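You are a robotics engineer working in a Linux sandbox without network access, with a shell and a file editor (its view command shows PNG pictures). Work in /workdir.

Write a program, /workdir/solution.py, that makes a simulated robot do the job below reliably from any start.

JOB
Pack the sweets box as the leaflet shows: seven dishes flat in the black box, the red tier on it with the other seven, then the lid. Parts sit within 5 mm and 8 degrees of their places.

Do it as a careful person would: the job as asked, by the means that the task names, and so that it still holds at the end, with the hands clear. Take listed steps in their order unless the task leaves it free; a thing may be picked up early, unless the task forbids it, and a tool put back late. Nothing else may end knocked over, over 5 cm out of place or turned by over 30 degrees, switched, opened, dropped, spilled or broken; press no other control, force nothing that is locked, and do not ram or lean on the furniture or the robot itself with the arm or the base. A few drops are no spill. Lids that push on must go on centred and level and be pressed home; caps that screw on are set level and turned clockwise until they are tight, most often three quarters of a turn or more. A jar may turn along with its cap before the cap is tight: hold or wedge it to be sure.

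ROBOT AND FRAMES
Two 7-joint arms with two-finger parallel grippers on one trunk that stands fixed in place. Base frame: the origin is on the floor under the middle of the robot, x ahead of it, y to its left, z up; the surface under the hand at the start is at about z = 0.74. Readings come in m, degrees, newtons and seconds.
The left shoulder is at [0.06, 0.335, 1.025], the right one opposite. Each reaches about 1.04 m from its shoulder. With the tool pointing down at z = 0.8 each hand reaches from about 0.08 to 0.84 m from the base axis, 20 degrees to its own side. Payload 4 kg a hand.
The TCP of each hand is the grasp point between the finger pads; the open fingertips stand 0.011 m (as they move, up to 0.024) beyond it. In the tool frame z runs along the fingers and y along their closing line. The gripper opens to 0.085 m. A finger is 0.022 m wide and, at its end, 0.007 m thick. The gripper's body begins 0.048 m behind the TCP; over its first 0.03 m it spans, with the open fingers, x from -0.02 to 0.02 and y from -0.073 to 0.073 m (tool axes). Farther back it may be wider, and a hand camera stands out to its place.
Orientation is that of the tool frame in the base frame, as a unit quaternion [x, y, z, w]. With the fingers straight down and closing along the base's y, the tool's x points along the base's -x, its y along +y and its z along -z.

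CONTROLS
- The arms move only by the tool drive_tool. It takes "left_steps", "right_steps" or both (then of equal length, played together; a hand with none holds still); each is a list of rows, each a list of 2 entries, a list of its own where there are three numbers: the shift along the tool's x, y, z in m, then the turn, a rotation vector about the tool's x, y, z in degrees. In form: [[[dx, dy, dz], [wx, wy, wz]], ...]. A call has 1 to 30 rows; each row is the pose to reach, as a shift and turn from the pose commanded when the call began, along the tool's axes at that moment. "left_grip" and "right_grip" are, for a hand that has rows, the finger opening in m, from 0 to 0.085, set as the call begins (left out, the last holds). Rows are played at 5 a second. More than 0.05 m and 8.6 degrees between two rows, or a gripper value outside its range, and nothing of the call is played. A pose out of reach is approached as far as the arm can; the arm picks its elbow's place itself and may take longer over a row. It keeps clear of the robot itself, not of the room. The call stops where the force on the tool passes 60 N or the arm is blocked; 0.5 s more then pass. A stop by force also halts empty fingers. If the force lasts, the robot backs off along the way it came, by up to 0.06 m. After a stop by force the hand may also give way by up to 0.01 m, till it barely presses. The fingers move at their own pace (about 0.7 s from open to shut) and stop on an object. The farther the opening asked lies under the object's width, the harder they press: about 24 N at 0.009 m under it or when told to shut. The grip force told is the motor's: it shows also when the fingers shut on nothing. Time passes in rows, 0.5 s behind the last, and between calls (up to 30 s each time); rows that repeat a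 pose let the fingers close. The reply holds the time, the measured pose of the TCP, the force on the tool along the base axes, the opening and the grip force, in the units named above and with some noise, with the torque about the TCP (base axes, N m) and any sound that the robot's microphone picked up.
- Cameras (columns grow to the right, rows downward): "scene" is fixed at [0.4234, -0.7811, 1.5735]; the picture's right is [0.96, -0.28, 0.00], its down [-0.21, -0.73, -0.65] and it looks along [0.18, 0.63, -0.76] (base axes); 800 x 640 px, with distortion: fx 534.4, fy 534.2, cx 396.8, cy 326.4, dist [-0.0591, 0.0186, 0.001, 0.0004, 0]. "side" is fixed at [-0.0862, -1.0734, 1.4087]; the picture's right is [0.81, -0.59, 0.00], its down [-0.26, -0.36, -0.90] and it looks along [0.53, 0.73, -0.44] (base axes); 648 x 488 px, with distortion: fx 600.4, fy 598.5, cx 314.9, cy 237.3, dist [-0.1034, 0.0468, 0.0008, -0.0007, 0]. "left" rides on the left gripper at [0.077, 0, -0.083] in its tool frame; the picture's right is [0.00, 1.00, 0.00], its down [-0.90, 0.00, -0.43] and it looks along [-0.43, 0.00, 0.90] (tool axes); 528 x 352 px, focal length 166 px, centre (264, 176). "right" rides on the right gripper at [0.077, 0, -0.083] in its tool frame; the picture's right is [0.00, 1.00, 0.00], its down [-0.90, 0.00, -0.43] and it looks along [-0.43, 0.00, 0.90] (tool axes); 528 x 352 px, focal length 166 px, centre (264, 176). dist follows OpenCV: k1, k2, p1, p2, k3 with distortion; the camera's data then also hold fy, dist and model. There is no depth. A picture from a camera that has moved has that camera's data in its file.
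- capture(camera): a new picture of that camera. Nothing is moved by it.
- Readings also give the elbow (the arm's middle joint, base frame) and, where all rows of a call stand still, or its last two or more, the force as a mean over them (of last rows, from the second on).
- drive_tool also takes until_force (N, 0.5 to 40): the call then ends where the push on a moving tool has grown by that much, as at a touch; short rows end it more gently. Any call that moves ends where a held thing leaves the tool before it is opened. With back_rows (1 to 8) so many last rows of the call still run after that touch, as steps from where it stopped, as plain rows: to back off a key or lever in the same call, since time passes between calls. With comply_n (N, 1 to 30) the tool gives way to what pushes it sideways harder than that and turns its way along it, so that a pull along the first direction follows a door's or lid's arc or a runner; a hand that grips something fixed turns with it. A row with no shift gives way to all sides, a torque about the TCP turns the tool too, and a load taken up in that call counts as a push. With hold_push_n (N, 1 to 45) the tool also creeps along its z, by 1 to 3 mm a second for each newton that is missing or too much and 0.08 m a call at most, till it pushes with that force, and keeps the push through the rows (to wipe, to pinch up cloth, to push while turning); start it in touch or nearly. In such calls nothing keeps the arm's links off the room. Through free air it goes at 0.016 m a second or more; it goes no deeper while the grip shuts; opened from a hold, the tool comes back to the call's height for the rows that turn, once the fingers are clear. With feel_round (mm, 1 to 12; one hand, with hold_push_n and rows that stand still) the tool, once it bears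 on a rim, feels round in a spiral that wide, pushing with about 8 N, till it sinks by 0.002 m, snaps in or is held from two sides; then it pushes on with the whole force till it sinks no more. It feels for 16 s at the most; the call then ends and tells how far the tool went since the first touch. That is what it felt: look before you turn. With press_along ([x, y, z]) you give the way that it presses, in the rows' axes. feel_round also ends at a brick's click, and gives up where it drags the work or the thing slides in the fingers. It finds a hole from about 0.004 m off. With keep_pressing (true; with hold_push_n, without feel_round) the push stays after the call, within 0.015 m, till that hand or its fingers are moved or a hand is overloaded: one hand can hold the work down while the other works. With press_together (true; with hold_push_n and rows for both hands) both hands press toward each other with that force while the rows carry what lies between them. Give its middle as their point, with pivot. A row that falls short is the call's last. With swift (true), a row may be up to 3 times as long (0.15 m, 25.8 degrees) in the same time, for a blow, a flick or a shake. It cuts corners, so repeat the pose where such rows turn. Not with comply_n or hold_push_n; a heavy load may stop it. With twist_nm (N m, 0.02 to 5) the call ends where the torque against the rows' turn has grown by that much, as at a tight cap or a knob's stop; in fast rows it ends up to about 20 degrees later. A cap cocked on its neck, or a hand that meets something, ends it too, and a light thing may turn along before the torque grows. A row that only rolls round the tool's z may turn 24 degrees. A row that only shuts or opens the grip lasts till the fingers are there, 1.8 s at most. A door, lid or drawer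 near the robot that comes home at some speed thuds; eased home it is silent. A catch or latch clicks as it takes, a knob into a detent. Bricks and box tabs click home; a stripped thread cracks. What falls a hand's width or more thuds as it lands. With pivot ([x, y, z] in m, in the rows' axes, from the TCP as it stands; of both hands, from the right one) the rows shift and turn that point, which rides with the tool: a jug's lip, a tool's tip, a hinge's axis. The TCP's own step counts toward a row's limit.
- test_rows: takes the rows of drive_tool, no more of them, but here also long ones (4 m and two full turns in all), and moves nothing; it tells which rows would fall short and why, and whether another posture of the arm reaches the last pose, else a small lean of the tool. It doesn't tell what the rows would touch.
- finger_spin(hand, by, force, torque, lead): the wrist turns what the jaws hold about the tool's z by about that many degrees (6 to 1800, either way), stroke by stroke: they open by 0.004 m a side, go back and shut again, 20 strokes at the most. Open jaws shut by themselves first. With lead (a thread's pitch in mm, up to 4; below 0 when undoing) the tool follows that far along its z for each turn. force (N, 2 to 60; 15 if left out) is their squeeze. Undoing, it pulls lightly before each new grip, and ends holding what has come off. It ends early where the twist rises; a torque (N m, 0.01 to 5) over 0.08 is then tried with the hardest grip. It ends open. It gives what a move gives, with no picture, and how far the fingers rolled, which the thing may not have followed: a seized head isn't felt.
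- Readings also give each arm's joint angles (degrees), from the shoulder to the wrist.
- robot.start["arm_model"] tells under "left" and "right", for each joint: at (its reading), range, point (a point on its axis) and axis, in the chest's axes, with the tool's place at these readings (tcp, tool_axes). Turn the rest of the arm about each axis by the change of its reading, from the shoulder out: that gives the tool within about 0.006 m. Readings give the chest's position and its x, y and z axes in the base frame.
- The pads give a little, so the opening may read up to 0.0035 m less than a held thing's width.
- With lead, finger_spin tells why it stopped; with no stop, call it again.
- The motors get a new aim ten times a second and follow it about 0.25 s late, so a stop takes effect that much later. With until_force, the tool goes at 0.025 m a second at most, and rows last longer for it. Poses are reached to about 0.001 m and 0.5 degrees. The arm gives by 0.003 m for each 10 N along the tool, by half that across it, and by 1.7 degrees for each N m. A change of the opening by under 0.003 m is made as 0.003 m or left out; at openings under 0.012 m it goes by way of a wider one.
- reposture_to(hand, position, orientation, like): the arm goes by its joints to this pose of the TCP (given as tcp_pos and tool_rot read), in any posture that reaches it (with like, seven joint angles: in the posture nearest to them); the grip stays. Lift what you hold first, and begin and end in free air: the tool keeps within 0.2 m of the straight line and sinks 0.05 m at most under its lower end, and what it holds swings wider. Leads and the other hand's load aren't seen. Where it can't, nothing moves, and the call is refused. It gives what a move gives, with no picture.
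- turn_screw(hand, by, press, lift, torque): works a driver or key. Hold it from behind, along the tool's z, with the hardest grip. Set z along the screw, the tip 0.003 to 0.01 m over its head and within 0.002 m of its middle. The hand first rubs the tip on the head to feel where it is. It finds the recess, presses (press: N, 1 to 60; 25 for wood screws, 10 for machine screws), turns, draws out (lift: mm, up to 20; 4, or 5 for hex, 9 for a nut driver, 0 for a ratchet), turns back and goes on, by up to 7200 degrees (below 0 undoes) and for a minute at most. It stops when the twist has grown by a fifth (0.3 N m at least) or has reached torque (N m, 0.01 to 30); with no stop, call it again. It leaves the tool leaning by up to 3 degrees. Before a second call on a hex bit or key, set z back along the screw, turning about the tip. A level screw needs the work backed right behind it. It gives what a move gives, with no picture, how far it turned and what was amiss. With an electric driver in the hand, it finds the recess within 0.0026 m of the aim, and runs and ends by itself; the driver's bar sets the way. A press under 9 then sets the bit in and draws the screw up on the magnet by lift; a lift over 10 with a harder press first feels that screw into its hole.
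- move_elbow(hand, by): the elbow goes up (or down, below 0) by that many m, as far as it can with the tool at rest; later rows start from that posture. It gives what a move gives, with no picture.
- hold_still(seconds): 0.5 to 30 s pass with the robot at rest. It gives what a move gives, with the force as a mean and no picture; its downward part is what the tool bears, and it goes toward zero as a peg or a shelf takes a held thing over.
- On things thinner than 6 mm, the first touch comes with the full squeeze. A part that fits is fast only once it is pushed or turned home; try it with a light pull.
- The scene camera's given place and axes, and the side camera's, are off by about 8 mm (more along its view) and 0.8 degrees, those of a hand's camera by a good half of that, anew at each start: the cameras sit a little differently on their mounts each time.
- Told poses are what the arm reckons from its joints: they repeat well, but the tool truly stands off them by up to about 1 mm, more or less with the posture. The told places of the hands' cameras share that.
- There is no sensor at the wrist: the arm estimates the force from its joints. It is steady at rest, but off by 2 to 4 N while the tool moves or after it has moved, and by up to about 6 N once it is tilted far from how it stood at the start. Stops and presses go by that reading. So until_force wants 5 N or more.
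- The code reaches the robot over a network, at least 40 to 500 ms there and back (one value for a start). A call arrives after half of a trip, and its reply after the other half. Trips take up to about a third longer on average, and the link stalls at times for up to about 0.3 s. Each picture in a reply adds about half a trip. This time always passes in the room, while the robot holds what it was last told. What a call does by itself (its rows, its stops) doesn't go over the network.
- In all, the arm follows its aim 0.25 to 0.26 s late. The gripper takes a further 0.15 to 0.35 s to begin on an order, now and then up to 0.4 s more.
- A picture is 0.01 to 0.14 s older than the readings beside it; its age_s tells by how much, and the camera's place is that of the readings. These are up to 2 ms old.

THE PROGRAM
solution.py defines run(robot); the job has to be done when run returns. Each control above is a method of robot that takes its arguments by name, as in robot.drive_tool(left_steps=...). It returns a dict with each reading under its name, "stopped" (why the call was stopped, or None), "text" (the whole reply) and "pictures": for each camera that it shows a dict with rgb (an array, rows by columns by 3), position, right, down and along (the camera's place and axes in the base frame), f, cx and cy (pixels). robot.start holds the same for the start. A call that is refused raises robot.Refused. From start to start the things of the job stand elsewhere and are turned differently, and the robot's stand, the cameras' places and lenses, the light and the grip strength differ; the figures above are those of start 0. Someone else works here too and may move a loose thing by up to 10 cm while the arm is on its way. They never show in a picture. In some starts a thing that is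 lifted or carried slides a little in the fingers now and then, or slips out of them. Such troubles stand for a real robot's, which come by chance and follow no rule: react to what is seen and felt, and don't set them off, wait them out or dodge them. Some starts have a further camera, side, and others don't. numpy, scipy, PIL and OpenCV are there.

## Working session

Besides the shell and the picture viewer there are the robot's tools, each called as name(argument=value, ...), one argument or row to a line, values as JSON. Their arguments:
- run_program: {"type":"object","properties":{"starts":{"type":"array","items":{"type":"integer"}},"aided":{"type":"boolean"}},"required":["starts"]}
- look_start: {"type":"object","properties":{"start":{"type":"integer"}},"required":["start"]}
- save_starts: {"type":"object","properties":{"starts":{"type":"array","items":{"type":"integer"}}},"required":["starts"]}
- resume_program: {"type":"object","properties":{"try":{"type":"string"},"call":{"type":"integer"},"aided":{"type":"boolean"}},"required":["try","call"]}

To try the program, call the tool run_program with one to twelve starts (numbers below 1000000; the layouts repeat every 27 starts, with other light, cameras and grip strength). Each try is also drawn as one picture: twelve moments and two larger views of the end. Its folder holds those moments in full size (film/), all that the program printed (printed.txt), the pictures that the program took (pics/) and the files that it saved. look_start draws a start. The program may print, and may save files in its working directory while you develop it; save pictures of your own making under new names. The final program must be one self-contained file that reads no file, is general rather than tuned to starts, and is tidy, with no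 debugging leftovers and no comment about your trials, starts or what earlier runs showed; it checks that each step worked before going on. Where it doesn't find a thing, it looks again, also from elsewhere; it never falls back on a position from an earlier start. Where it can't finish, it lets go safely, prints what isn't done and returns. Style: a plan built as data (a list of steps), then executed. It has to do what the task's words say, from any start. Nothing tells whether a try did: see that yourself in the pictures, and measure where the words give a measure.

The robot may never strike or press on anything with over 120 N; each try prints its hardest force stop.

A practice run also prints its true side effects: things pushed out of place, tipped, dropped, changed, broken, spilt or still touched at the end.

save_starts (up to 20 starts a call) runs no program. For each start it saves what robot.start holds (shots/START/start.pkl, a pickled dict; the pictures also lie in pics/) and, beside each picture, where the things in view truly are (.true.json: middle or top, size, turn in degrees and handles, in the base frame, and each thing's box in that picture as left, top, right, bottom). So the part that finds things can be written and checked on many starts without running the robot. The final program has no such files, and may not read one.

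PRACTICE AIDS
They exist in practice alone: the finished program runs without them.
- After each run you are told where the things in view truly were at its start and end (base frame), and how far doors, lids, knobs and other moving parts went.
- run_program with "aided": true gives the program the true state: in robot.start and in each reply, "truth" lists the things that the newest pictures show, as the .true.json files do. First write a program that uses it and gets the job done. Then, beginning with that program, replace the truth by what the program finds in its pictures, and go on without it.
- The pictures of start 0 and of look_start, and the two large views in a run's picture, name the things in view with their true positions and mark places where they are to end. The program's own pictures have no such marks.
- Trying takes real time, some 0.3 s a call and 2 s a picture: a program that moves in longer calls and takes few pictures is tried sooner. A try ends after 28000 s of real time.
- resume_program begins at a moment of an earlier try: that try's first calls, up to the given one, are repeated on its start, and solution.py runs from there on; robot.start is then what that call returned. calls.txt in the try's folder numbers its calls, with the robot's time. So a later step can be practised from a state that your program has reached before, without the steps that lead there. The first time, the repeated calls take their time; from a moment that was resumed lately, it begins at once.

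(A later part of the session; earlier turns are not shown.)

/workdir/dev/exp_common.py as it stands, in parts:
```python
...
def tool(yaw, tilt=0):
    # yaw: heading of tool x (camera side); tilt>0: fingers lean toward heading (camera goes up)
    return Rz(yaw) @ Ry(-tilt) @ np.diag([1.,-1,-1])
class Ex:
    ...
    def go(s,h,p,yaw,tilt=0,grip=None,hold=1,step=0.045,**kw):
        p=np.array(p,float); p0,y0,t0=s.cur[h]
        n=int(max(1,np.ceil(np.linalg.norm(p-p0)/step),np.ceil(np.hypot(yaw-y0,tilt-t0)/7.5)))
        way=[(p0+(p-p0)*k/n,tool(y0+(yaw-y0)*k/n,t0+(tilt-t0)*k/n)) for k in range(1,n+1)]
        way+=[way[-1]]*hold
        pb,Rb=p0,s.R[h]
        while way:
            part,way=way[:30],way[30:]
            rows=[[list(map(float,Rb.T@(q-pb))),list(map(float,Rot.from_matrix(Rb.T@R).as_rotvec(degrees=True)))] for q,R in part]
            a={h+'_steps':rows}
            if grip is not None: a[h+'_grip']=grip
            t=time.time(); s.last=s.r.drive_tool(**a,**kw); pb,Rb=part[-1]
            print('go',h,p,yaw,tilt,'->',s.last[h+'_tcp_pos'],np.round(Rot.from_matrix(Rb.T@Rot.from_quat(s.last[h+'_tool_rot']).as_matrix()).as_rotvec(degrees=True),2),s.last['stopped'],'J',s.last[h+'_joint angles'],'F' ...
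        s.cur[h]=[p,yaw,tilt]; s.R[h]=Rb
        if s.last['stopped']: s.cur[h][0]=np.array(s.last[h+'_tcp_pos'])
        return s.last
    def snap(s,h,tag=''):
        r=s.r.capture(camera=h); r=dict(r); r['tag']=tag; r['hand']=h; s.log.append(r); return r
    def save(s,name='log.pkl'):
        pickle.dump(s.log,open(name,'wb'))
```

```bash
cd /workdir; ls runs/004_start0 runs/004_start0/pics; cut -c1-900 runs/004_start0/printed.txt | sed -n 2,50p; cat runs/004_start0/calls.txt | cut -c1-200
```

```text
runs/004_start0:
calls.txt
film
film.png
log.pkl
pics
printed.txt
solution.py

runs/004_start0/pics:
000_left.json
000_left.png
000_right.json
000_right.png
000_scene.json
000_scene.png
000_side.json
000_side.png
003_left.json
003_left.png
008_left.json
008_left.png
011_left.json
011_left.png
013_left.json
013_left.png
015_left.json
015_left.png
018_left.json
018_left.png
020_left.json
020_left.png
go right [ 0.45 -0.45  1.05] 180 0 -> [0.4496, -0.4509, 1.0497] [ 0.  0. -0.] None J [-59.2, 24.9, -62.3, 88.1, 22.2, 80.5, 175.4] F [-0.6, -0.5, 0.9] w 0.0852 [] t 2.6 1.6
go left [0.55 0.15 0.98] 180 0 -> [0.5508, 0.1493, 0.9794] [ 0.    0.   -0.11] None J [4.0, 35.1, -28.9, 74.4, 16.8, 74.6, 147.1] F [0.4, -0.8, -1.5] w 0.0852 [] t 4.4 1.1
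clock: 4.4
left_tcp_pos: [0.5508, 0.1493, 0.9794]
left_tool_rot: [-0.001, 1.0, 0.0, 0.0]
left_contact_force: [0.4, -0.8, -1.5]
left_wrist_torque: [0.07, -0.05, -0.07]
left_width: 0.0852
left_grip_force: 0.1
left_joint angles: [4.0, 35.1, -28.9, 74.4, 16.8, 74.6, 147.1]
left_elbow: [0.2989, 0.3191, 1.3709]
right_tcp_pos: [0.4496, -0.4504, 1.0498]
right_tool_rot: [0.0, 1.0, 0.0, 0.0]
right_contact_force: [-0.5, 0.2, -0.1]
right_wrist_torque: [-0.18, 0.05, 0.36]
right_width: 0.0852
right_grip_force: 0.1
right_joint angles: [-59.1, 24.8, -62.3, 88.1, 22.2, 80.5, 175.3]
right_elbow: [0.1412, -0.4821, 1.4091]
left joints allow a turn about the tool's z of: [60.0, -360.0]
chest position: [0.0002, -0.0, 1.0248]
chest axes: [[1.0, 0.0, 0.0], [0.0, 1.0, 0.0], [0.0, 0.0, 1.0]]
taken
['stopped', 'text', 'taken', 'truth', 'pictures', 'tag', 'hand']
{'stopped': None, 'text': 'left hand would fall short: row 2 (row 2: joint 4 at its end (1 is at the shoulder); short by 0.127 m and 25.0 degrees; no clear posture reaches the last pose from here)', 'left hand would fall short': 'row 2 (row 2: joint 4 at its end (1 is at the shoulder); short by 0.127 m and 25.0 degrees; no clear posture reaches the last pose from here)', 'truth': [{'name': 'sweets box', 'centre': [0.572, -0.074, 0.769], 'size': [0.183, 0.183, 0.058], 'yaw': -90.0, 'tilt': 0, 'foot_top_z': [0.74, 0.798]}, {'name': 'upper tier', 'centre': [0.823, 0.083, 0.772], 'size': [0.183, 0.183, 0.064], 'yaw': -87.0, 'tilt': 0, 'foot_top_z': [0.74, 0.804]}, {'name': 'sweets box lid', 'centre': [0.859, -0.14, 0.759], 'size': [0.183, 0.183, 0.038], 'yaw': -97.0, 'tilt': 0, 'foot_top_z': [0.74, 0.778]}, {'name': 'red red date dish', 'centre': [0.522, 0.374, 0.762], 'size': [0.163, 0.081,
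{'stopped': None, 'text': 'every row is in reach', 'every row is in reach': '', 'truth': [{'name': 'sweets box', 'centre': [0.572, -0.074, 0.769], 'size': [0.183, 0.183, 0.058], 'yaw': -90.0, 'tilt': 0, 'foot_top_z': [0.74, 0.798]}, {'name': 'upper tier', 'centre': [0.823, 0.083, 0.772], 'size': [0.183, 0.183, 0.064], 'yaw': -87.0, 'tilt': 0, 'foot_top_z': [0.74, 0.804]}, {'name': 'sweets box lid', 'centre': [0.859, -0.14, 0.759], 'size': [0.183, 0.183, 0.038], 'yaw': -97.0, 'tilt': 0, 'foot_top_z': [0.74, 0.778]}, {'name': 'red red date dish', 'centre': [0.522, 0.374, 0.762], 'size': [0.163, 0.081, 0.044], 'yaw': 175.0, 'tilt': 0, 'foot_top_z': [0.74, 0.784]}, {'name': 'red red date dish', 'centre': [0.478, 0.2, 0.762], 'size': [0.163, 0.081, 0.044], 'yaw': 97.0, 'tilt': 0, 'foot_top_z': [0.74, 0.784]}, {'name': 'green pumpkin seed dish', 'centre': [0.656, 0.096, 0.762], 'size': [0.081,
go left [0.55 0.15 0.98] 120 0 -> [0.5501, 0.1501, 0.9798] [-0.1   0.06  0.  ] None J [-13.2, 63.7, -96.0, 73.8, 66.0, 102.4, 175.3] F [-2.0, -0.2, -1.0] w 0.0852 [] t 8.5 1.8
go left [0.55 0.15 0.98] 60 0 -> [0.5487, 0.1497, 0.9792] [ -0.16   0.04 -54.08] None J [-9.4, 75.1, -114.9, 74.4, 81.2, 117.5, 175.4] F [-2.0, -0.7, 0.3] w 0.0852 [] t 10.4 1.0
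go left [0.55 0.15 0.98] 0 0 -> [0.5484, 0.1486, 0.9794] [  -0.14    0.14 -114.08] None J [-9.2, 75.1, -114.8, 74.4, 81.2, 117.4, 175.4] F [-1.5, -0.4, 0.7] w 0.0852 [] t 12.0 0.7
go left [0.6  0.1  0.98] 0 20 -> [0.5475, 0.1518, 0.9786] [  20.01  -12.08 -112.67] None J [-9.5, 75.0, -114.6, 74.9, 81.1, 117.5, 175.2] F [-0.5, -1.4, 0.3] w 0.0852 [] t 13.6 0.8
go left [0.75 0.1  1.  ] 0 40 -> [0.5081, 0.236, 0.9584] [  50.73  -16.53 -103.36] None J [-16.9, 69.9, -102.7, 82.3, 70.9, 117.4, 175.2] F [-0.3, -0.4, -1.4] w 0.0852 [] t 15.5 1.0
go left [0.85 0.08 0.98] 0 60 -> [0.505, 0.2449, 0.9501] [ 70.49 -27.6  -92.5 ] None J [-16.9, 69.7, -100.3, 82.9, 70.4, 117.5, 175.4] F [0.4, -0.3, 0.4] w 0.0852 [] t 17.1 0.7
1 2.6 s drive_tool
2 4.4 s drive_tool
3 4.8 s capture
4 5.3 s test_rows
5 5.6 s test_rows
6 8.5 s drive_tool
7 8.9 s capture
8 10.4 s drive_tool
9 10.8 s capture
10 12.0 s drive_tool
11 12.3 s capture
12 13.6 s drive_tool
13 13.9 s capture
14 15.5 s drive_tool
15 15.9 s capture
16 17.1 s drive_tool
17 17.5 s capture
```

```bash
cd /workdir; python3 - <<'E'
s=open('dev/exp_common.py').read()
s=s.replace("r['tag']=tag;","r['read']={k:v for k,v in s.last.items() if k not in ('pictures','truth')}; r['tag']=tag;")
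s=s.replace("list(s.last.get('pictures',{})),'t',s.last['clock'],round(time.time()-t,1))","'t',s.last['clock'])")
open('dev/exp_common.py','w').write(s)
E
cat > dev/e1.py <<'E'
def run(robot):
    e=Ex(robot)
    e.go('right',[0.35,-0.45,1.05],270)
    for p,yaw,tilt in [([0.55,0.15,0.98],240,0),([0.55,0.15,0.98],300,0),([0.55,0.15,0.98],360,0),([0.6,0.1,0.98],360,20),([0.75,0.1,1.0],360,40),([0.85,0.08,0.98],360,60),([0.88,0.08,0.95],360,70),([0.88,-0.02,0.95],360,70),([0.6,0.1,0.95],360,20)]:
        e.go('left',p,yaw,tilt); e.snap('left','leaf')
    for p,yaw,tilt in [([0.478,0.2,0.87],360,0),([0.478,0.2,0.83],360,0),([0.478,0.2,0.83],270,0),([0.478,0.2,0.83],200,0),([0.527,0.07,0.84],200,0),([0.527,0.07,0.84],290,0),([0.6,0.238,0.82],290,0),([0.6,0.238,0.82],380,0),([0.704,0.361,0.82],380,0),([0.704,0.361,0.82],450,0),([0.704,0.361,0.82],450,30),([0.66,0.25,0.82],450,50),([0.66,0.25,0.86],360,50),([0.57,0.0,0.88],360,0),([0.57,-0.074,0.86],360,0),([0.57,-0.074,0.86],270,0),([0.57,-0.074,0.86],190,0)]:
        e.go('left',p,yaw,tilt); e.snap('left','d')
    e.go('left',[0.35,0.4,1.0],360)
    for p,yaw,tilt in [([0.55,-0.3,0.95],360,0),([0.52,-0.28,0.82],360,0),([0.62,-0.338,0.82],360,0),([0.676,-0.222,0.82],360,0),([0.676,-0.222,0.82],280,0),([0.578,-0.532,0.82],280,0),([0.7,-0.4,0.83],360,0),([0.8,-0.3,0.83],360,30),([0.8,-0.16,0.83],360,50),([0.75,-0.1,0.85],380,60)]:
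        e.go('right',p,yaw,tilt); e.snap('right','d')
    e.save()
E
cat dev/exp_common.py dev/e1.py > solution.py
```

```text
(no output)
```

run_program(
  starts=[0],
  aided=true,
)

```text
start 0: the program ran to its end; ended at 107 s after 74 calls; force stops 0; side effects: none; picture: runs/005_start0/film.png
truly, at the start (base frame, m): sweets box middle [0.572, -0.074, 0.769], turned -90.0 degrees; upper tier middle [0.823, 0.083, 0.772], turned -87.0 degrees; sweets box lid middle [0.859, -0.14, 0.759], turned -97.0 degrees; red red date dish middle [0.522, 0.374, 0.762], turned 175.0 degrees; red red date dish middle [0.478, 0.2, 0.762], turned 97.0 degrees; green pumpkin seed dish middle [0.656, 0.096, 0.762], turned 12.0 degrees; blue dried plum dish middle [0.527, 0.066, 0.762], turned -1.0 degrees; white lotus seed dish middle [0.602, 0.238, 0.762], turned -30.0 degrees; yellow candied ginger dish middle [0.768, 0.27, 0.762], turned -159.0 degrees; yellow candied ginger dish middle [0.704, 0.361, 0.762], turned 8.0 degrees; teal melon seed dish middle [0.516, -0.28, 0.762], turned -164.0 degrees; teal melon seed dish middle [0.709, -0.462, 0.762], turned 18.0 degrees; purple longan dish middle [0.731, -0.329, 0.762], turned 93.0 degrees; purple longan dish middle [0.621, -0.338, 0.762], turned 30.0 degrees; pink peanut dish middle [0.578, -0.532, 0.762], turned -98.0 degrees; pink peanut dish middle [0.676, -0.222, 0.762], turned 18.0 degrees
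truly, at the end (base frame, m): sweets box middle [0.572, -0.074, 0.769], turned -90.0 degrees; upper tier middle [0.823, 0.083, 0.772], turned -87.0 degrees; sweets box lid middle [0.859, -0.14, 0.759], turned -97.0 degrees; red red date dish middle [0.522, 0.374, 0.762], turned 175.0 degrees; red red date dish middle [0.478, 0.2, 0.762], turned 97.0 degrees; green pumpkin seed dish middle [0.656, 0.096, 0.762], turned 12.0 degrees; blue dried plum dish middle [0.527, 0.066, 0.762], turned -1.0 degrees; white lotus seed dish middle [0.602, 0.238, 0.762], turned -30.0 degrees; yellow candied ginger dish middle [0.768, 0.27, 0.762], turned -159.0 degrees; yellow candied ginger dish middle [0.743, 0.439, 0.762], turned 5.0 degrees; teal melon seed dish middle [0.516, -0.28, 0.762], turned -164.0 degrees; teal melon seed dish middle [0.709, -0.462, 0.762], turned 18.0 degrees; purple longan dish middle [0.731, -0.329, 0.762], turned 93.0 degrees; purple longan dish middle [0.621, -0.338, 0.762], turned 30.0 degrees; pink peanut dish middle [0.578, -0.532, 0.762], turned -98.0 degrees; pink peanut dish middle [0.676, -0.222, 0.762], turned 18.0 degrees
.8, -1.4] w 0.0852 t 69.7
go left [ 0.57  -0.074  0.86 ] 360 0 -> [0.5701, -0.0745, 0.8595] [0.   0.   0.34] None J [34.8, 56.7, -9.7, 50.1, 8.5, 73.7, -42.2] F [-1.0, 0.3, -2.5] w 0.0852 t 71.7
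go left [ 0.57  -0.074  0.86 ] 270 0 -> [0.5705, -0.074, 0.8599] [ 0.16 -0.    0.16] None J [28.9, 58.8, -26.7, 49.7, 23.4, 75.6, 40.6] F [-1.8, -3.3, -1.7] w 0.0852 t 75.7
go left [ 0.57  -0.074  0.86 ] 190 0 -> [0.5706, -0.0747, 0.8593] [-0.01  0.11  0.02] None J [24.4, 62.2, -42.3, 49.1, 37.2, 79.1, 114.4] F [-0.8, 0.1, -1.6] w 0.0852 t 79.5
go left [0.35 0.4  1.  ] 360 0 -> [0.3498, 0.4, 1.0004] [ 0.    0.   -0.11] None J [-20.8, 2.2, -7.2, 113.4, 0.3, 64.4, 13.4] F [-0.8, -0.5, -0.6] w 0.0852 t 85.6
go right [ 0.55 -0.3   0.95] 360 0 -> [0.3721, -0.3695, 1.0625] [  0.     0.   115.32] None J [-51.5, 62.6, -129.0, 101.1, 50.9, 117.4, 175.2] F [-1.3, 0.5, 0.1] w 0.0852 t 86.6
go right [ 0.52 -0.28  0.82] 360 0 -> [0.4038, -0.3504, 0.9322] [  0.     0.   115.32] None J [-47.4, 74.5, -117.0, 113.2, 64.0, 107.3, 171.1] F [0.7, 0.4, 0.0] w 0.0852 t 88.8
go right [ 0.62  -0.338  0.82 ] 360 0 -> [0.3089, -0.4168, 0.932] [  0.14  -0.   115.42] None J [-63.4, 75.9, -127.3, 125.9, 55.0, 109.4, 171.2] F [0.3, 1.3, -0.4] w 0.0852 t 90.9
go right [ 0.676 -0.222  0.82 ] 360 0 -> [0.3325, -0.4459, 0.9319] [ -0.    -0.27 115.32] None J [-62.4, 81.7, -129.4, 120.9, 59.5, 117.5, 175.4] F [0.3, 0.2, -0.3] w 0.0852 t 92.6
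go right [ 0.676 -0.222  0.82 ] 280 0 -> [0.3328, -0.4462, 0.9316] [  0.21  -0.18 115.29] None J [-76.2, 61.6, -110.3, 120.9, 55.7, 90.9, 114.5] F [0.3, 0.7, -0.6] w 0.0852 t 96.3
go right [ 0.578 -0.532  0.82 ] 280 0 -> [0.2258, -0.3465, 0.9314] [  0.4   -0.16 115.06] None J [-74.7, 49.3, -123.7, 138.6, 40.7, 77.9, 93.7] F [0.2, -0.2, -0.2] w 0.0852 t 98.4
go right [ 0.7  -0.4   0.83] 360 0 -> [0.2851, -0.4929, 0.9405] [  0.14   0.28 124.56] None J [-75.1, 80.3, -132.0, 123.0, 55.8, 117.5, 175.2] F [0.3, 0.8, -0.2] w 0.0852 t 101.8
go right [ 0.8  -0.3   0.83] 360 30 -> [0.2851, -0.4949, 0.9404] [-32.9  -16.19 121.13] None J [-75.1, 80.1, -131.8, 123.1, 56.1, 117.7, 175.1] F [-0.4, 0.0, -0.9] w 0.0852 t 103.3
go right [ 0.8  -0.16  0.83] 360 50 -> [0.2874, -0.4953, 0.9403] [-54.31 -26.93 114.77] None J [-74.6, 79.9, -131.4, 123.0, 56.5, 117.9, 175.0] F [0.2, 1.4, -0.2] w 0.0852 t 104.8
go right [ 0.75 -0.1   0.85] 380 60 -> [0.2906, -0.495, 0.9422] [-74.76 -21.49 126.1 ] None J [-73.8, 79.1, -131.1, 123.0, 56.8, 118.0, 174.9] F [0.0, 0.5, -1.1] w 0.0852 t 106.4
```

```bash
cd /workdir; cut -c1-220 runs/005_start0/printed.txt | head -28; cat > dev/mont.py <<'E'
import cv2,numpy as np
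def mont(ims,cols,fn,scale=1.0,rgb=True):
    ims=[np.ascontiguousarray(i[...,::-1] if rgb else i) for i in ims]
    h=max(i.shape[0] for i in ims); w=max(i.shape[1] for i in ims)
    ims=[cv2.copyMakeBorder(i,0,h-i.shape[0],0,w-i.shape[1],0) for i in ims]
    while len(ims)%cols: ims.append(np.zeros_like(ims[0]))
    m=np.vstack([np.hstack(ims[k:k+cols]) for k in range(0,len(ims),cols)])
    if scale!=1: m=cv2.resize(m,None,fx=scale,fy=scale,interpolation=cv2.INTER_CUBIC if scale>1 else cv2.INTER_AREA)
    cv2.imwrite(fn,m)
E
python3 -c "
import sys; sys.path.insert(0,'dev')
from mont import *; import pickle
L=pickle.load(open('runs/005_start0/log.pkl','rb'))
ims=[l['pictures'][l['hand']]['rgb'] for l in L]
mont([ims[k][::-1,::-1] for k in (4,6,7,8)],2,'tmp/m1.png',1.7)
mont([ims[k] for k in (9,10,13,15,17,19,20,21,23,25)],3,'tmp/m2.png',1.2)
"
```

```text
go right [ 0.35 -0.45  1.05] 270 0 -> [0.3721, -0.3706, 1.0636] [ 0.    0.   25.32] None J [-51.6, 62.6, -129.2, 100.9, 50.9, 117.6, 175.4] F [0.0, -0.3, -0.7] w 0.0852 t 3.0
go left [0.55 0.15 0.98] 240 0 -> [0.5504, 0.1499, 0.98] [-0.1  -0.06 -0.1 ] None J [10.5, 33.2, -16.7, 74.6, 9.4, 73.6, 92.6] F [0.2, -1.7, 1.1] w 0.0852 t 5.7
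go left [0.55 0.15 0.98] 300 0 -> [0.55, 0.1493, 0.9804] [-0.16 -0.04  0.  ] None J [18.2, 32.1, -3.2, 75.0, 1.6, 73.1, 38.7] F [-1.2, -1.0, -1.9] w 0.0852 t 8.8
go left [0.55 0.15 0.98] 360 0 -> [0.5496, 0.1494, 0.9802] [-0.11 -0.23  0.11] None J [26.0, 31.9, 10.3, 75.5, -5.9, 73.3, -15.4] F [-2.2, -0.4, 0.0] w 0.0852 t 11.9
go left [0.6  0.1  0.98] 360 20 -> [0.6002, 0.0995, 0.98] [0.09 0.15 0.13] None J [36.9, 28.8, 14.2, 84.7, 2.4, 49.0, -26.7] F [-0.7, -1.6, -0.9] w 0.0852 t 14.2
go left [0.75 0.1  1.  ] 360 40 -> [0.75, 0.0996, 1.0003] [-0.11 -0.12 -0.04] None J [36.5, 37.7, 20.7, 76.5, 5.1, 30.5, -27.6] F [-1.9, -1.5, 0.3] w 0.0852 t 16.5
go left [0.85 0.08 0.98] 360 60 -> [0.8505, 0.0793, 0.9796] [0.26 0.1  0.02] None J [44.8, 52.5, 38.1, 75.1, 6.0, 4.4, -40.5] F [-3.5, 0.5, -0.7] w 0.0852 t 18.8
go left [0.88 0.08 0.95] 360 70 -> [0.8798, 0.0795, 0.95] [-0.04  0.05  0.25] None J [49.6, 64.3, 51.0, 76.5, -1.7, -10.2, -46.5] F [-2.5, 0.4, 1.5] w 0.0852 t 21.0
go left [ 0.88 -0.02  0.95] 360 70 -> [0.8802, -0.0211, 0.9496] [-0.04  0.05  0.25] None J [55.9, 71.5, 58.4, 62.4, -8.7, 4.7, -50.0] F [-2.4, 1.7, 1.2] w 0.0852 t 23.3
go left [0.6  0.1  0.95] 360 20 -> [0.6, 0.0994, 0.9499] [ 0.02  0.04 -0.11] None J [42.1, 31.3, 22.5, 87.8, -4.7, 44.5, -21.8] F [-0.8, -1.4, -0.4] w 0.0852 t 26.2
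go left [0.478 0.2   0.87 ] 360 0 -> [0.4783, 0.2002, 0.8701] [-0.34  0.   -0.  ] None J [28.0, 29.6, 15.9, 103.7, -10.8, 48.2, -6.8] F [-0.5, -0.7, -1.8] w 0.0852 t 28.6
go left [0.478 0.2   0.83 ] 360 0 -> [0.4782, 0.1996, 0.83] [-0.23 -0.11 -0.  ] None J [27.0, 33.6, 14.6, 106.0, -12.3, 41.9, -5.6] F [0.0, -1.3, -0.8] w 0.0852 t 30.4
go left [0.478 0.2   0.83 ] 270 0 -> [0.4782, 0.1996, 0.8298] [ 0.32 -0.16  0.08] None J [9.7, 34.0, -11.1, 105.5, 9.8, 41.2, 63.8] F [-0.3, -1.7, -1.6] w 0.0852 t 34.3
go left [0.478 0.2   0.83 ] 200 0 -> [0.4787, 0.1995, 0.8301] [-0.04  0.23 -0.04] None J [-2.8, 37.5, -29.8, 104.4, 25.2, 45.0, 119.9] F [-0.5, -1.7, 0.0] w 0.0852 t 37.8
go left [0.527 0.07  0.84 ] 200 0 -> [0.5274, 0.0694, 0.8399] [-0.04  0.23 -0.04] None J [12.7, 46.2, -29.1, 83.3, 24.7, 57.2, 112.1] F [-0.6, -0.4, 0.4] w 0.0852 t 40.3
go left [0.527 0.07  0.84 ] 290 0 -> [0.5277, 0.0697, 0.8406] [-0.19  0.13  0.3 ] None J [25.8, 42.4, -5.2, 84.2, 4.1, 53.6, 38.2] F [0.1, -1.0, 0.4] w 0.0852 t 44.2
go left [0.6   0.238 0.82 ] 290 0 -> [0.6001, 0.2374, 0.8197] [-0.09  0.07 -0.11] None J [6.1, 45.6, -6.1, 82.0, 5.3, 52.7, 56.4] F [-0.7, -0.5, -0.5] w 0.0852 t 46.9
go left [0.6   0.238 0.82 ] 380 0 -> [0.6002, 0.2379, 0.8194] [-0.23 -0.04 -0.04] None J [19.7, 45.8, 18.1, 83.0, -16.4, 53.6, -17.0] F [1.3, 0.1, -1.2] w 0.0852 t 50.9
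go left [0.704 0.361 0.82 ] 380 0 -> [0.7044, 0.361, 0.8201] [-0.11 -0.02  0.08] None J [4.1, 57.9, 17.5, 55.7, -15.9, 68.4, -8.5] F [0.3, -2.3, 0.0] w 0.0852 t 53.4
go left [0.704 0.361 0.82 ] 450 0 -> [0.7044, 0.3604, 0.8201] [ 0.08  0.08 -0.16] None J [9.5, 59.6, 31.3, 55.8, -28.3, 71.1, -72.6] F [-1.4, 0.7, -1.3] w 0.0852 t 57.1
go left [0.704 0.361 0.82 ] 450 30 -> [0.705, 0.3602, 0.8201] [-0.06 -0.26 -0.1 ] None J [27.9, 67.5, 47.8, 54.3, -14.3, 70.4, -88.9] F [-1.8, -0.2, -0.2] w 0.0852 t 59.5
go left [0.66 0.25 0.82] 450 50 -> [0.6603, 0.2496, 0.82] [-0.03  0.05  0.07] None J [44.4, 77.8, 54.8, 47.1, -6.1, 84.4, -105.6] F [-1.3, 0.5, -0.4] w 0.0852 t 61.7
go left [0.66 0.25 0.86] 360 50 -> [0.6604, 0.2493, 0.86] [0.01 0.05 0.26] None J [47.4, 49.1, 51.9, 122.2, 32.1, -34.7, -60.2] F [-1.7, -0.7, -0.3] w 0.0852 t 65.7
go left [0.57 0.   0.88] 360 0 -> [0.5696, -0.0003, 0.8799] [0.   0.   0.34] None J [27.9, 49.1, -10.7, 62.7, 8.6, 69.0, -37.8] F [0.5, 0.8, -1.4] w 0.0852 t 69.7
go left [ 0.57  -0.074  0.86 ] 360 0 -> [0.5701, -0.0745, 0.8595] [0.   0.   0.34] None J [34.8, 56.7, -9.7, 50.1, 8.5, 73.7, -42.2] F [-1.0, 0.3, -2.5] w 0.0852 t 71.7
go left [ 0.57  -0.074  0.86 ] 270 0 -> [0.5705, -0.074, 0.8599] [ 0.16 -0.    0.16] None J [28.9, 58.8, -26.7, 49.7, 23.4, 75.6, 40.6] F [-1.8, -3.3, -1.7] w 0.0852 t 75.7
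go left [ 0.57  -0.074  0.86 ] 190 0 -> [0.5706, -0.0747, 0.8593] [-0.01  0.11  0.02] None J [24.4, 62.2, -42.3, 49.1, 37.2, 79.1, 114.4] F [-0.8, 0.1, -1.6] w 0.0852 t 79.5
go left [0.35 0.4  1.  ] 360 0 -> [0.3498, 0.4, 1.0004] [ 0.    0.   -0.11] None J [-20.8, 2.2, -7.2, 113.4, 0.3, 64.4, 13.4] F [-0.8, -0.5, -0.6] w 0.0852 t 85.6
```

View /workdir/tmp/m1.png

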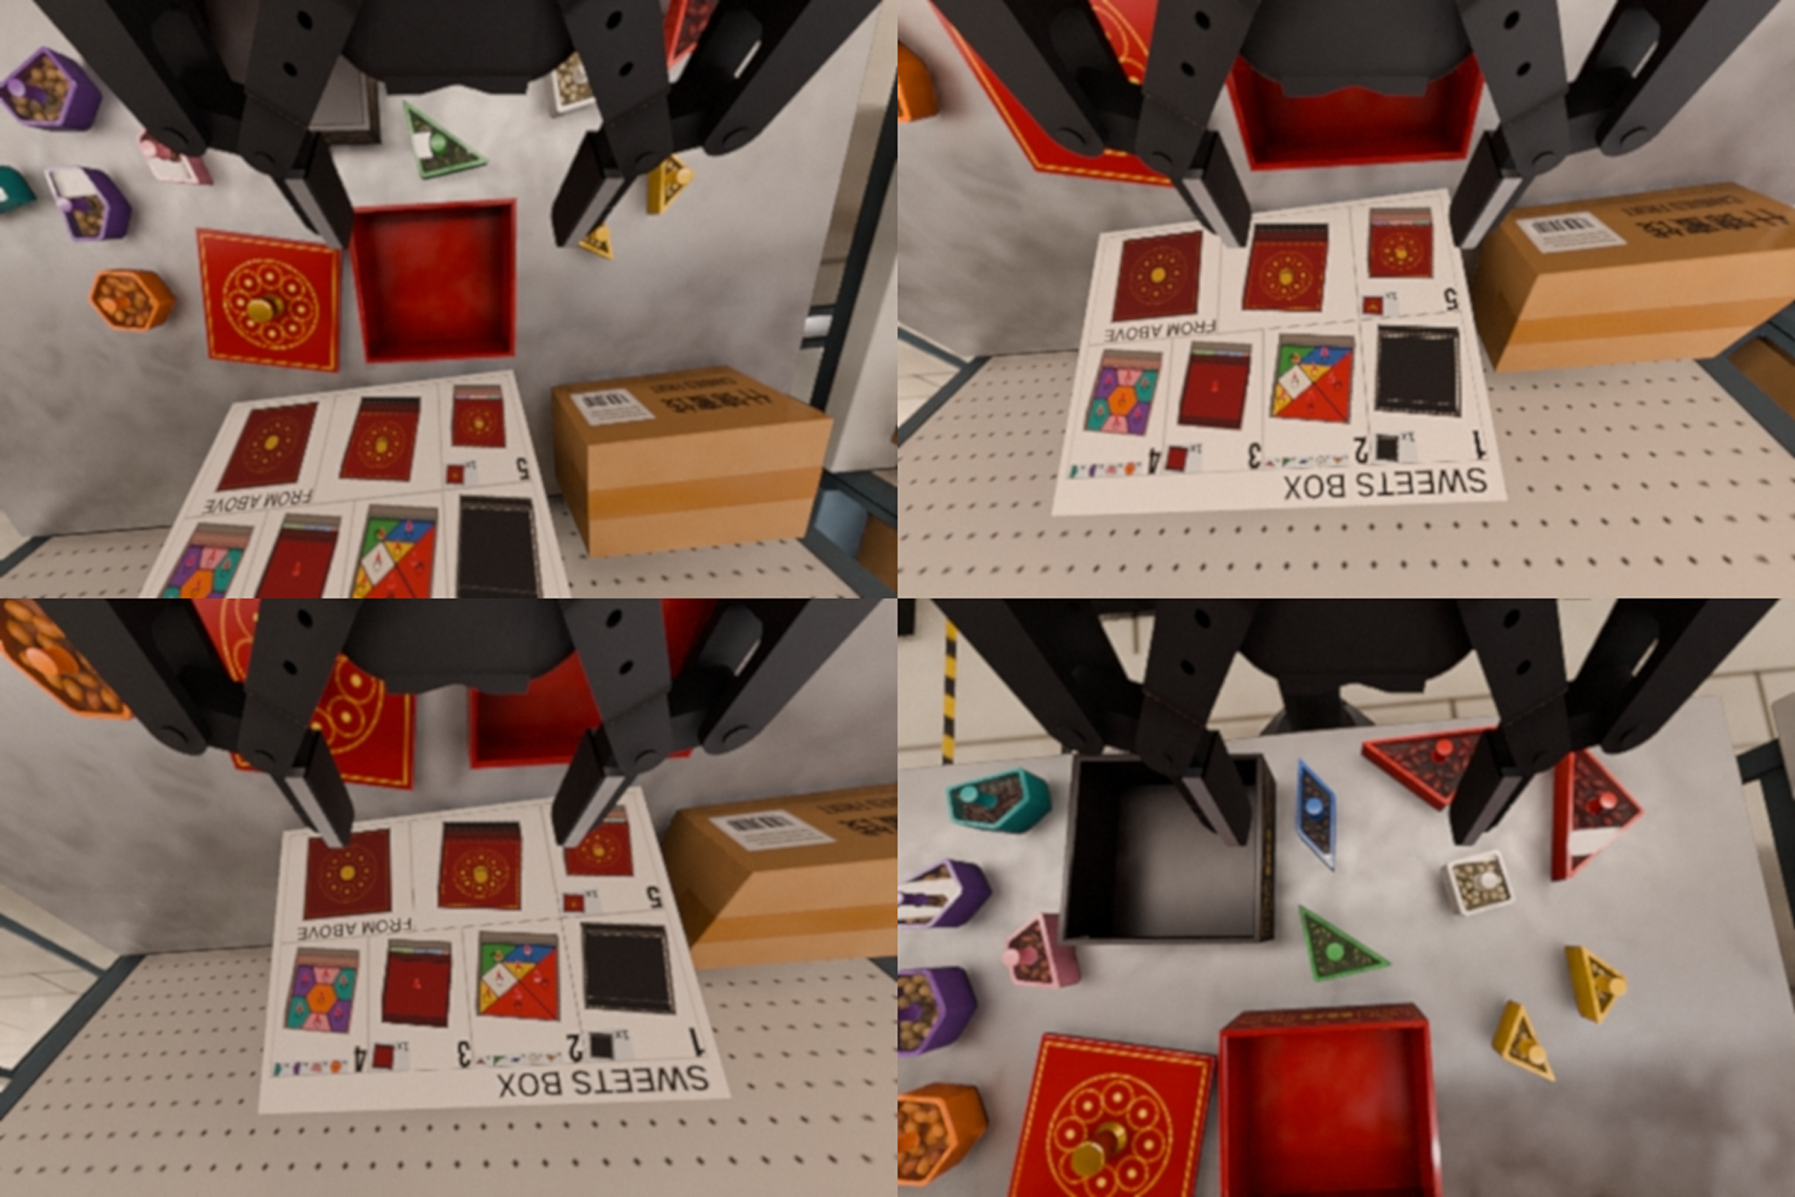

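View /workdir/tmp/m2.png

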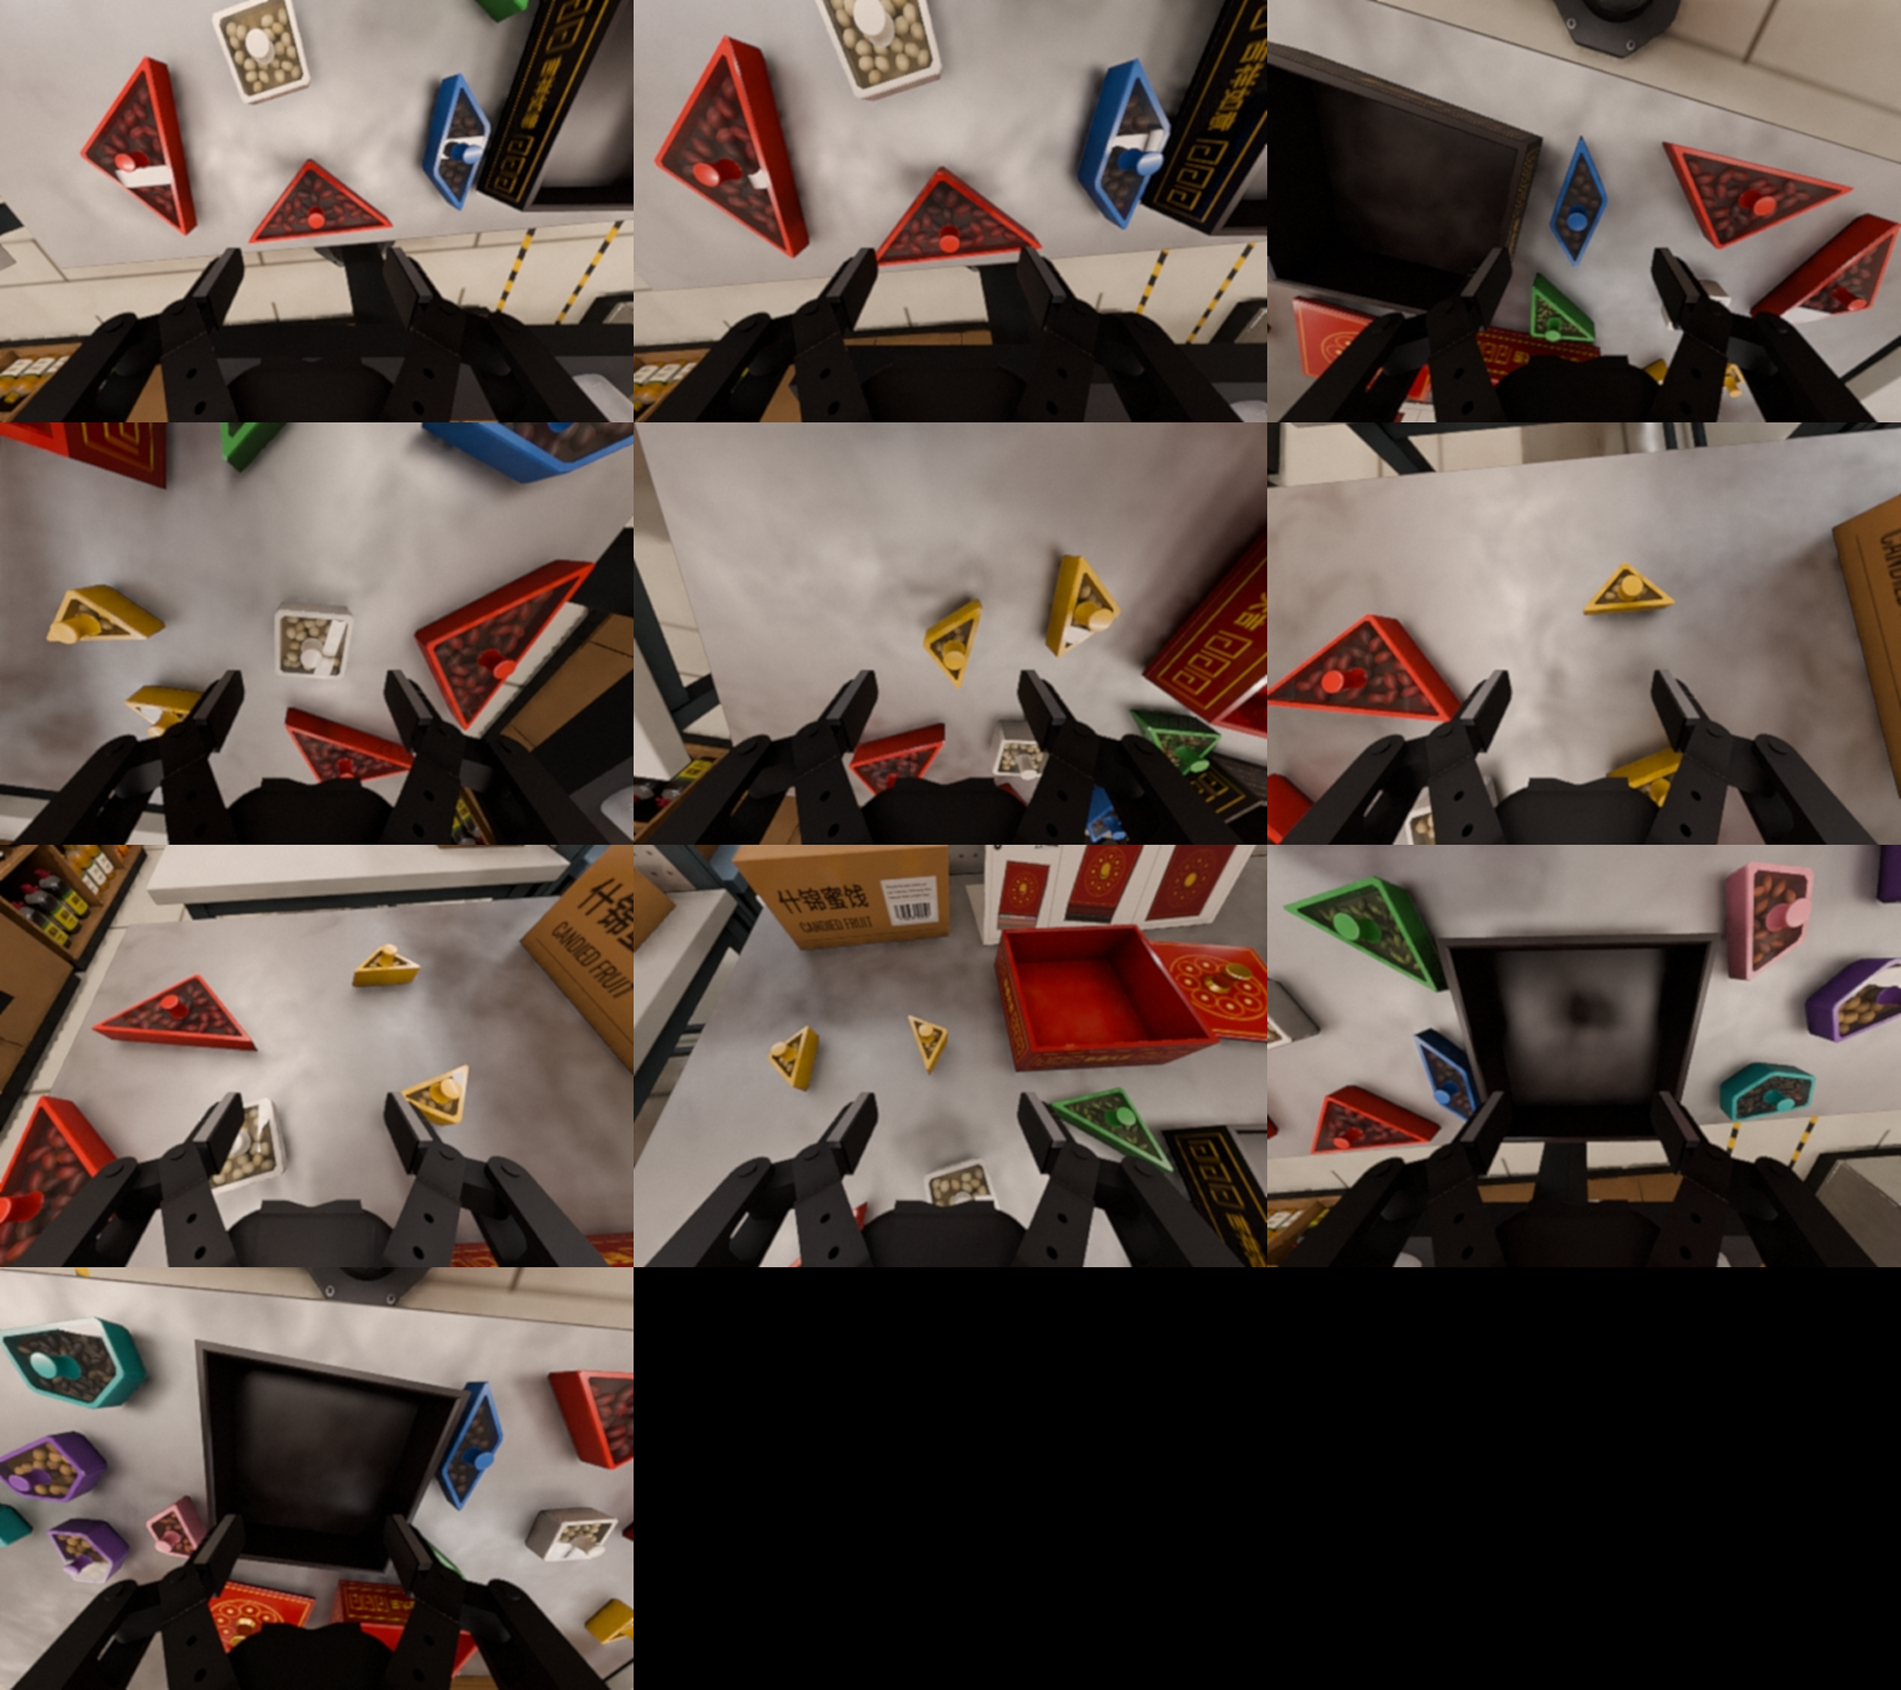

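```bash
cd /workdir; cat > dev/e1.py <<'E'
def run(robot):
    e=Ex(robot)
    SH={'left':np.array([0.06,0.335,1.025]),'right':np.array([0.06,-0.335,1.025])}
    def ok(h,p,yaw,tilt):
        w=np.array(p)-tool(yaw,tilt)[:,2]*0.3095
        return 0.3<np.linalg.norm(w-SH[h])<0.715
    def view(h,target,az,dist,elev,tag):
        # camera looks at target from azimuth az (heading from target to camera), with the target a bit above the picture centre
        m=1 if h=='left' else -1
        tilt=elev
        yaw=az
        R=tool(yaw,tilt)
        d=R@np.array([-0.3,0,0.954])
        p=np.array(target)-d*dist-R@np.array([0.076,0,-0.082])
        if p[2]<0.835: p[2]=0.835
        if not ok(h,p,yaw,tilt): return
        e.go(h,p,yaw,tilt); e.snap(h,tag)
    e.go('right',[0.3,-0.45,1.0],90)
    for h,az in (('left',[200,280,360,440]),('right',[160,80,0,-80])):
        if h=='right':
            e.go('left',[0.5,0.3,0.95],360); e.go('left',[0.3,0.5,1.0],360)
        T=[t['centre'] for t in robot.start['truth'] if 'dish' in t['name'] and (t['centre'][1]>0.1)==(h=='left')]
        if h=='right': T+=[[0.66,-0.23,0.76]]
        T+=[[0.588,0.093,0.77]]
        e.go(h,[0.5,0.2 if h=='left' else -0.2,0.95],az[0])
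        for k,c in enumerate(T):
            for a in (az if k%2==0 else az[::-1]):
                z=0.76
                view(h,[c[0],c[1],z],a,0.16,0 if a%360 else 20,'ring')
        sgn=1 if h=='left' else -1
        base=360 if h=='left' else 0
        for p,yaw,tilt in ([([0.7,0.25,0.9],base,30),([0.8,0.2,0.9],base,35),([0.8,0.2,0.86],base+30,35),([0.8,0.15,0.86],base-40,40),([0.7,0.33,0.85],base-45,65),([0.62,0.2,0.85],base,65)] if h=='left' else
                [([0.7,-0.15,0.9],base,30),([0.8,-0.1,0.88],base,35),([0.8,-0.1,0.84],base+30,35),([0.8,-0.15,0.84],base-20,40),([0.7,-0.25,0.83],base+45,65),([0.66,-0.12,0.83],base,65),([0.5,-0.2,0.83],base,65)]):
            e.go(h,p,yaw,tilt); e.snap(h,'far')
    e.save()
E
cat dev/exp_common.py dev/e1.py > solution.py
```

```text
(no output)
```

run_program(
  starts=[2],
  aided=true,
)

```text
start 2: the program ran to its end; ended at 235 s after 145 calls; force stops 0; side effects: none; picture: runs/006_start2/film.png
truly, at the start (base frame, m): sweets box middle [0.588, 0.093, 0.769], turned 164.0 degrees; upper tier middle [0.834, 0.193, 0.772], turned -93.0 degrees; sweets box lid middle [0.839, -0.097, 0.759], turned -173.0 degrees; red red date dish middle [0.594, 0.542, 0.762], turned 159.0 degrees; red red date dish middle [0.468, 0.355, 0.762], turned 93.0 degrees; green pumpkin seed dish middle [0.67, 0.27, 0.762], turned 2.0 degrees; blue dried plum dish middle [0.522, 0.248, 0.762], turned 1.0 degrees; white lotus seed dish middle [0.599, 0.391, 0.762], turned 14.0 degrees; yellow candied ginger dish middle [0.556, 0.317, 0.762], turned -1.0 degrees; yellow candied ginger dish middle [0.773, 0.36, 0.762], turned 47.0 degrees; teal melon seed dish middle [0.721, -0.415, 0.762], turned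 72.0 degrees; teal melon seed dish middle [0.668, -0.089, 0.762], turned 7.0 degrees; purple longan dish middle [0.808, -0.294, 0.762], turned -2.0 degrees; purple longan dish middle [0.507, -0.194, 0.762], turned 23.0 degrees; pink peanut dish middle [0.565, -0.325, 0.762], turned 104.0 degrees; pink peanut dish middle [0.568, -0.088, 0.762], turned 2.0 degrees
truly, at the end (base frame, m): sweets box middle [0.588, 0.093, 0.769], turned 164.0 degrees; upper tier middle [0.834, 0.193, 0.772], turned -93.0 degrees; sweets box lid middle [0.839, -0.097, 0.759], turned -173.0 degrees; red red date dish middle [0.594, 0.542, 0.762], turned 159.0 degrees; red red date dish middle [0.468, 0.355, 0.762], turned 93.0 degrees; green pumpkin seed dish middle [0.67, 0.27, 0.762], turned 2.0 degrees; blue dried plum dish middle [0.522, 0.248, 0.762], turned 1.0 degrees; white lotus seed dish middle [0.599, 0.391, 0.762], turned 14.0 degrees; yellow candied ginger dish middle [0.556, 0.317, 0.762], turned -1.0 degrees; yellow candied ginger dish middle [0.773, 0.36, 0.762], turned 47.0 degrees; teal melon seed dish middle [0.721, -0.415, 0.762], turned 72.0 degrees; teal melon seed dish middle [0.668, -0.089, 0.762], turned 7.0 degrees; purple longan dish middle [0.808, -0.294, 0.762], turned -2.0 degrees; purple longan dish middle [0.507, -0.194, 0.762], turned 23.0 degrees; pink peanut dish middle [0.565, -0.325, 0.762], turned 104.0 degrees; pink peanut dish middle [0.568, -0.088, 0.762], turned 2.0 degrees
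 J [-8.8, 61.9, -44.6, 57.3, 39.9, 73.9, 131.1] F [0.7, -0.2, -0.1] w 0.0852 t 191.6
go right [ 0.6551 -0.2576  0.835 ] 80 0 -> [0.6553, -0.2579, 0.8349] [ 0.07 -0.09  0.3 ] None J [-6.6, 53.8, -29.1, 67.4, 25.8, 64.9, 56.6] F [0.5, -0.8, -1.1] w 0.0852 t 194.9
go right [ 0.6095 -0.23    0.835 ] 0 20 -> [0.6099, -0.2295, 0.8354] [-0.11  0.17 -0.02] None J [12.8, 36.3, 0.2, 102.9, 11.9, 21.6, -23.0] F [1.1, -0.2, -1.2] w 0.0852 t 198.2
go right [ 0.6551 -0.2024  0.835 ] -80 0 -> [0.6554, -0.2028, 0.8349] [ 0.01 -0.16  0.02] None J [20.1, 51.9, 17.5, 66.2, -15.3, 64.1, -82.3] F [-0.3, -0.8, -0.5] w 0.0852 t 201.6
go right [0.5831 0.1206 0.835 ] -80 0 -> [0.5824, 0.1204, 0.8345] [ 0.    0.   -0.14] None J [45.6, 65.1, 18.5, 36.5, -17.0, 80.0, -114.5] F [-0.7, -0.2, -2.3] w 0.0852 t 204.4
go right [0.5375 0.093  0.835 ] 0 20 -> [0.5372, 0.0936, 0.8348] [ 0.23 -0.08  0.04] None J [54.9, 47.3, 11.7, 79.2, 9.1, 40.7, -54.2] F [0.9, 0.2, -2.3] w 0.0852 t 207.7
go right [0.5831 0.0654 0.835 ] 80 0 -> [0.583, 0.0648, 0.835] [ 0.16 -0.01 -0.02] None J [29.8, 60.0, -19.8, 49.9, 17.8, 72.6, 34.5] F [-0.5, -0.9, -0.7] w 0.0852 t 211.2
go right [0.6143 0.0834 0.835 ] 160 0 -> [0.6148, 0.0831, 0.835] [ 0.02  0.11 -0.08] None J [28.9, 68.3, -32.2, 34.0, 29.9, 82.4, 113.7] F [0.2, -1.7, -0.6] w 0.0852 t 214.5
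go right [ 0.7  -0.15  0.9 ] 0 30 -> [0.6999, -0.1503, 0.9003] [0.27 0.02 0.31] None J [27.3, 38.8, 12.0, 87.7, 4.7, 25.7, -23.7] F [0.9, -0.6, -0.5] w 0.0852 t 220.1
go right [ 0.8  -0.1   0.88] 0 35 -> [0.8002, -0.0999, 0.8799] [-0.18 -0.09 -0.18] None J [28.8, 52.3, 14.0, 66.6, 4.4, 29.5, -26.5] F [1.1, -0.1, -1.7] w 0.0852 t 221.9
go right [ 0.8  -0.1   0.84] 30 35 -> [0.8005, -0.1003, 0.8404] [ 0.04 -0.04 -0.01] None J [5.2, 56.0, -17.2, 68.8, 8.3, 22.9, 12.6] F [1.1, -0.8, -0.5] w 0.0852 t 223.9
go right [ 0.8  -0.15  0.84] -20 40 -> [0.8002, -0.1495, 0.8404] [-0.1   0.04  0.07] None J [41.2, 60.0, 36.7, 69.9, -4.6, 26.9, -45.6] F [1.8, -1.2, -1.0] w 0.0852 t 226.4
go right [ 0.7  -0.25  0.83] 45 65 -> [0.7001, -0.2502, 0.8308] [0.05 0.28 0.06] None J [-9.3, 56.7, 8.9, 103.9, 68.1, -63.1, -23.4] F [0.5, -0.7, -1.1] w 0.0852 t 229.5
go right [ 0.66 -0.12  0.83] 0 65 -> [0.6599, -0.12, 0.8298] [ 0. -0.  0.] None J [46.9, 55.3, 19.1, 118.9, -31.1, -50.3, -10.7] F [1.9, -0.4, 0.0] w 0.0852 t 232.4
go right [ 0.5  -0.2   0.83] 0 65 -> [0.5278, -0.1866, 0.8301] [-0.06  0.09  0.1 ] None J [42.5, 57.4, 6.8, 144.9, -32.2, -79.9, -18.3] F [0.4, 0.5, -1.7] w 0.0852 t 234.5
```

```bash
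cd /workdir; python3 -c "
import sys; sys.path.insert(0,'dev')
from mont import *; import pickle
L=pickle.load(open('runs/006_start2/log.pkl','rb'))
print(len(L),[ (i,l['hand'][0],l['tag'][0]) for i,l in enumerate(L) if l['tag']=='far'])
ims=[l['pictures'][l['hand']]['rgb'] for l in L]
far=[i for i,l in enumerate(L) if l['tag']=='far']
mont([ims[k][:260] for k in (far[4],far[5],far[-3],far[-2],far[-1],far[-5])],2,'tmp/m1.png',1.8)
"
```

```text
70 [(28, 'l', 'f'), (29, 'l', 'f'), (30, 'l', 'f'), (31, 'l', 'f'), (32, 'l', 'f'), (33, 'l', 'f'), (63, 'r', 'f'), (64, 'r', 'f'), (65, 'r', 'f'), (66, 'r', 'f'), (67, 'r', 'f'), (68, 'r', 'f'), (69, 'r', 'f')]
```

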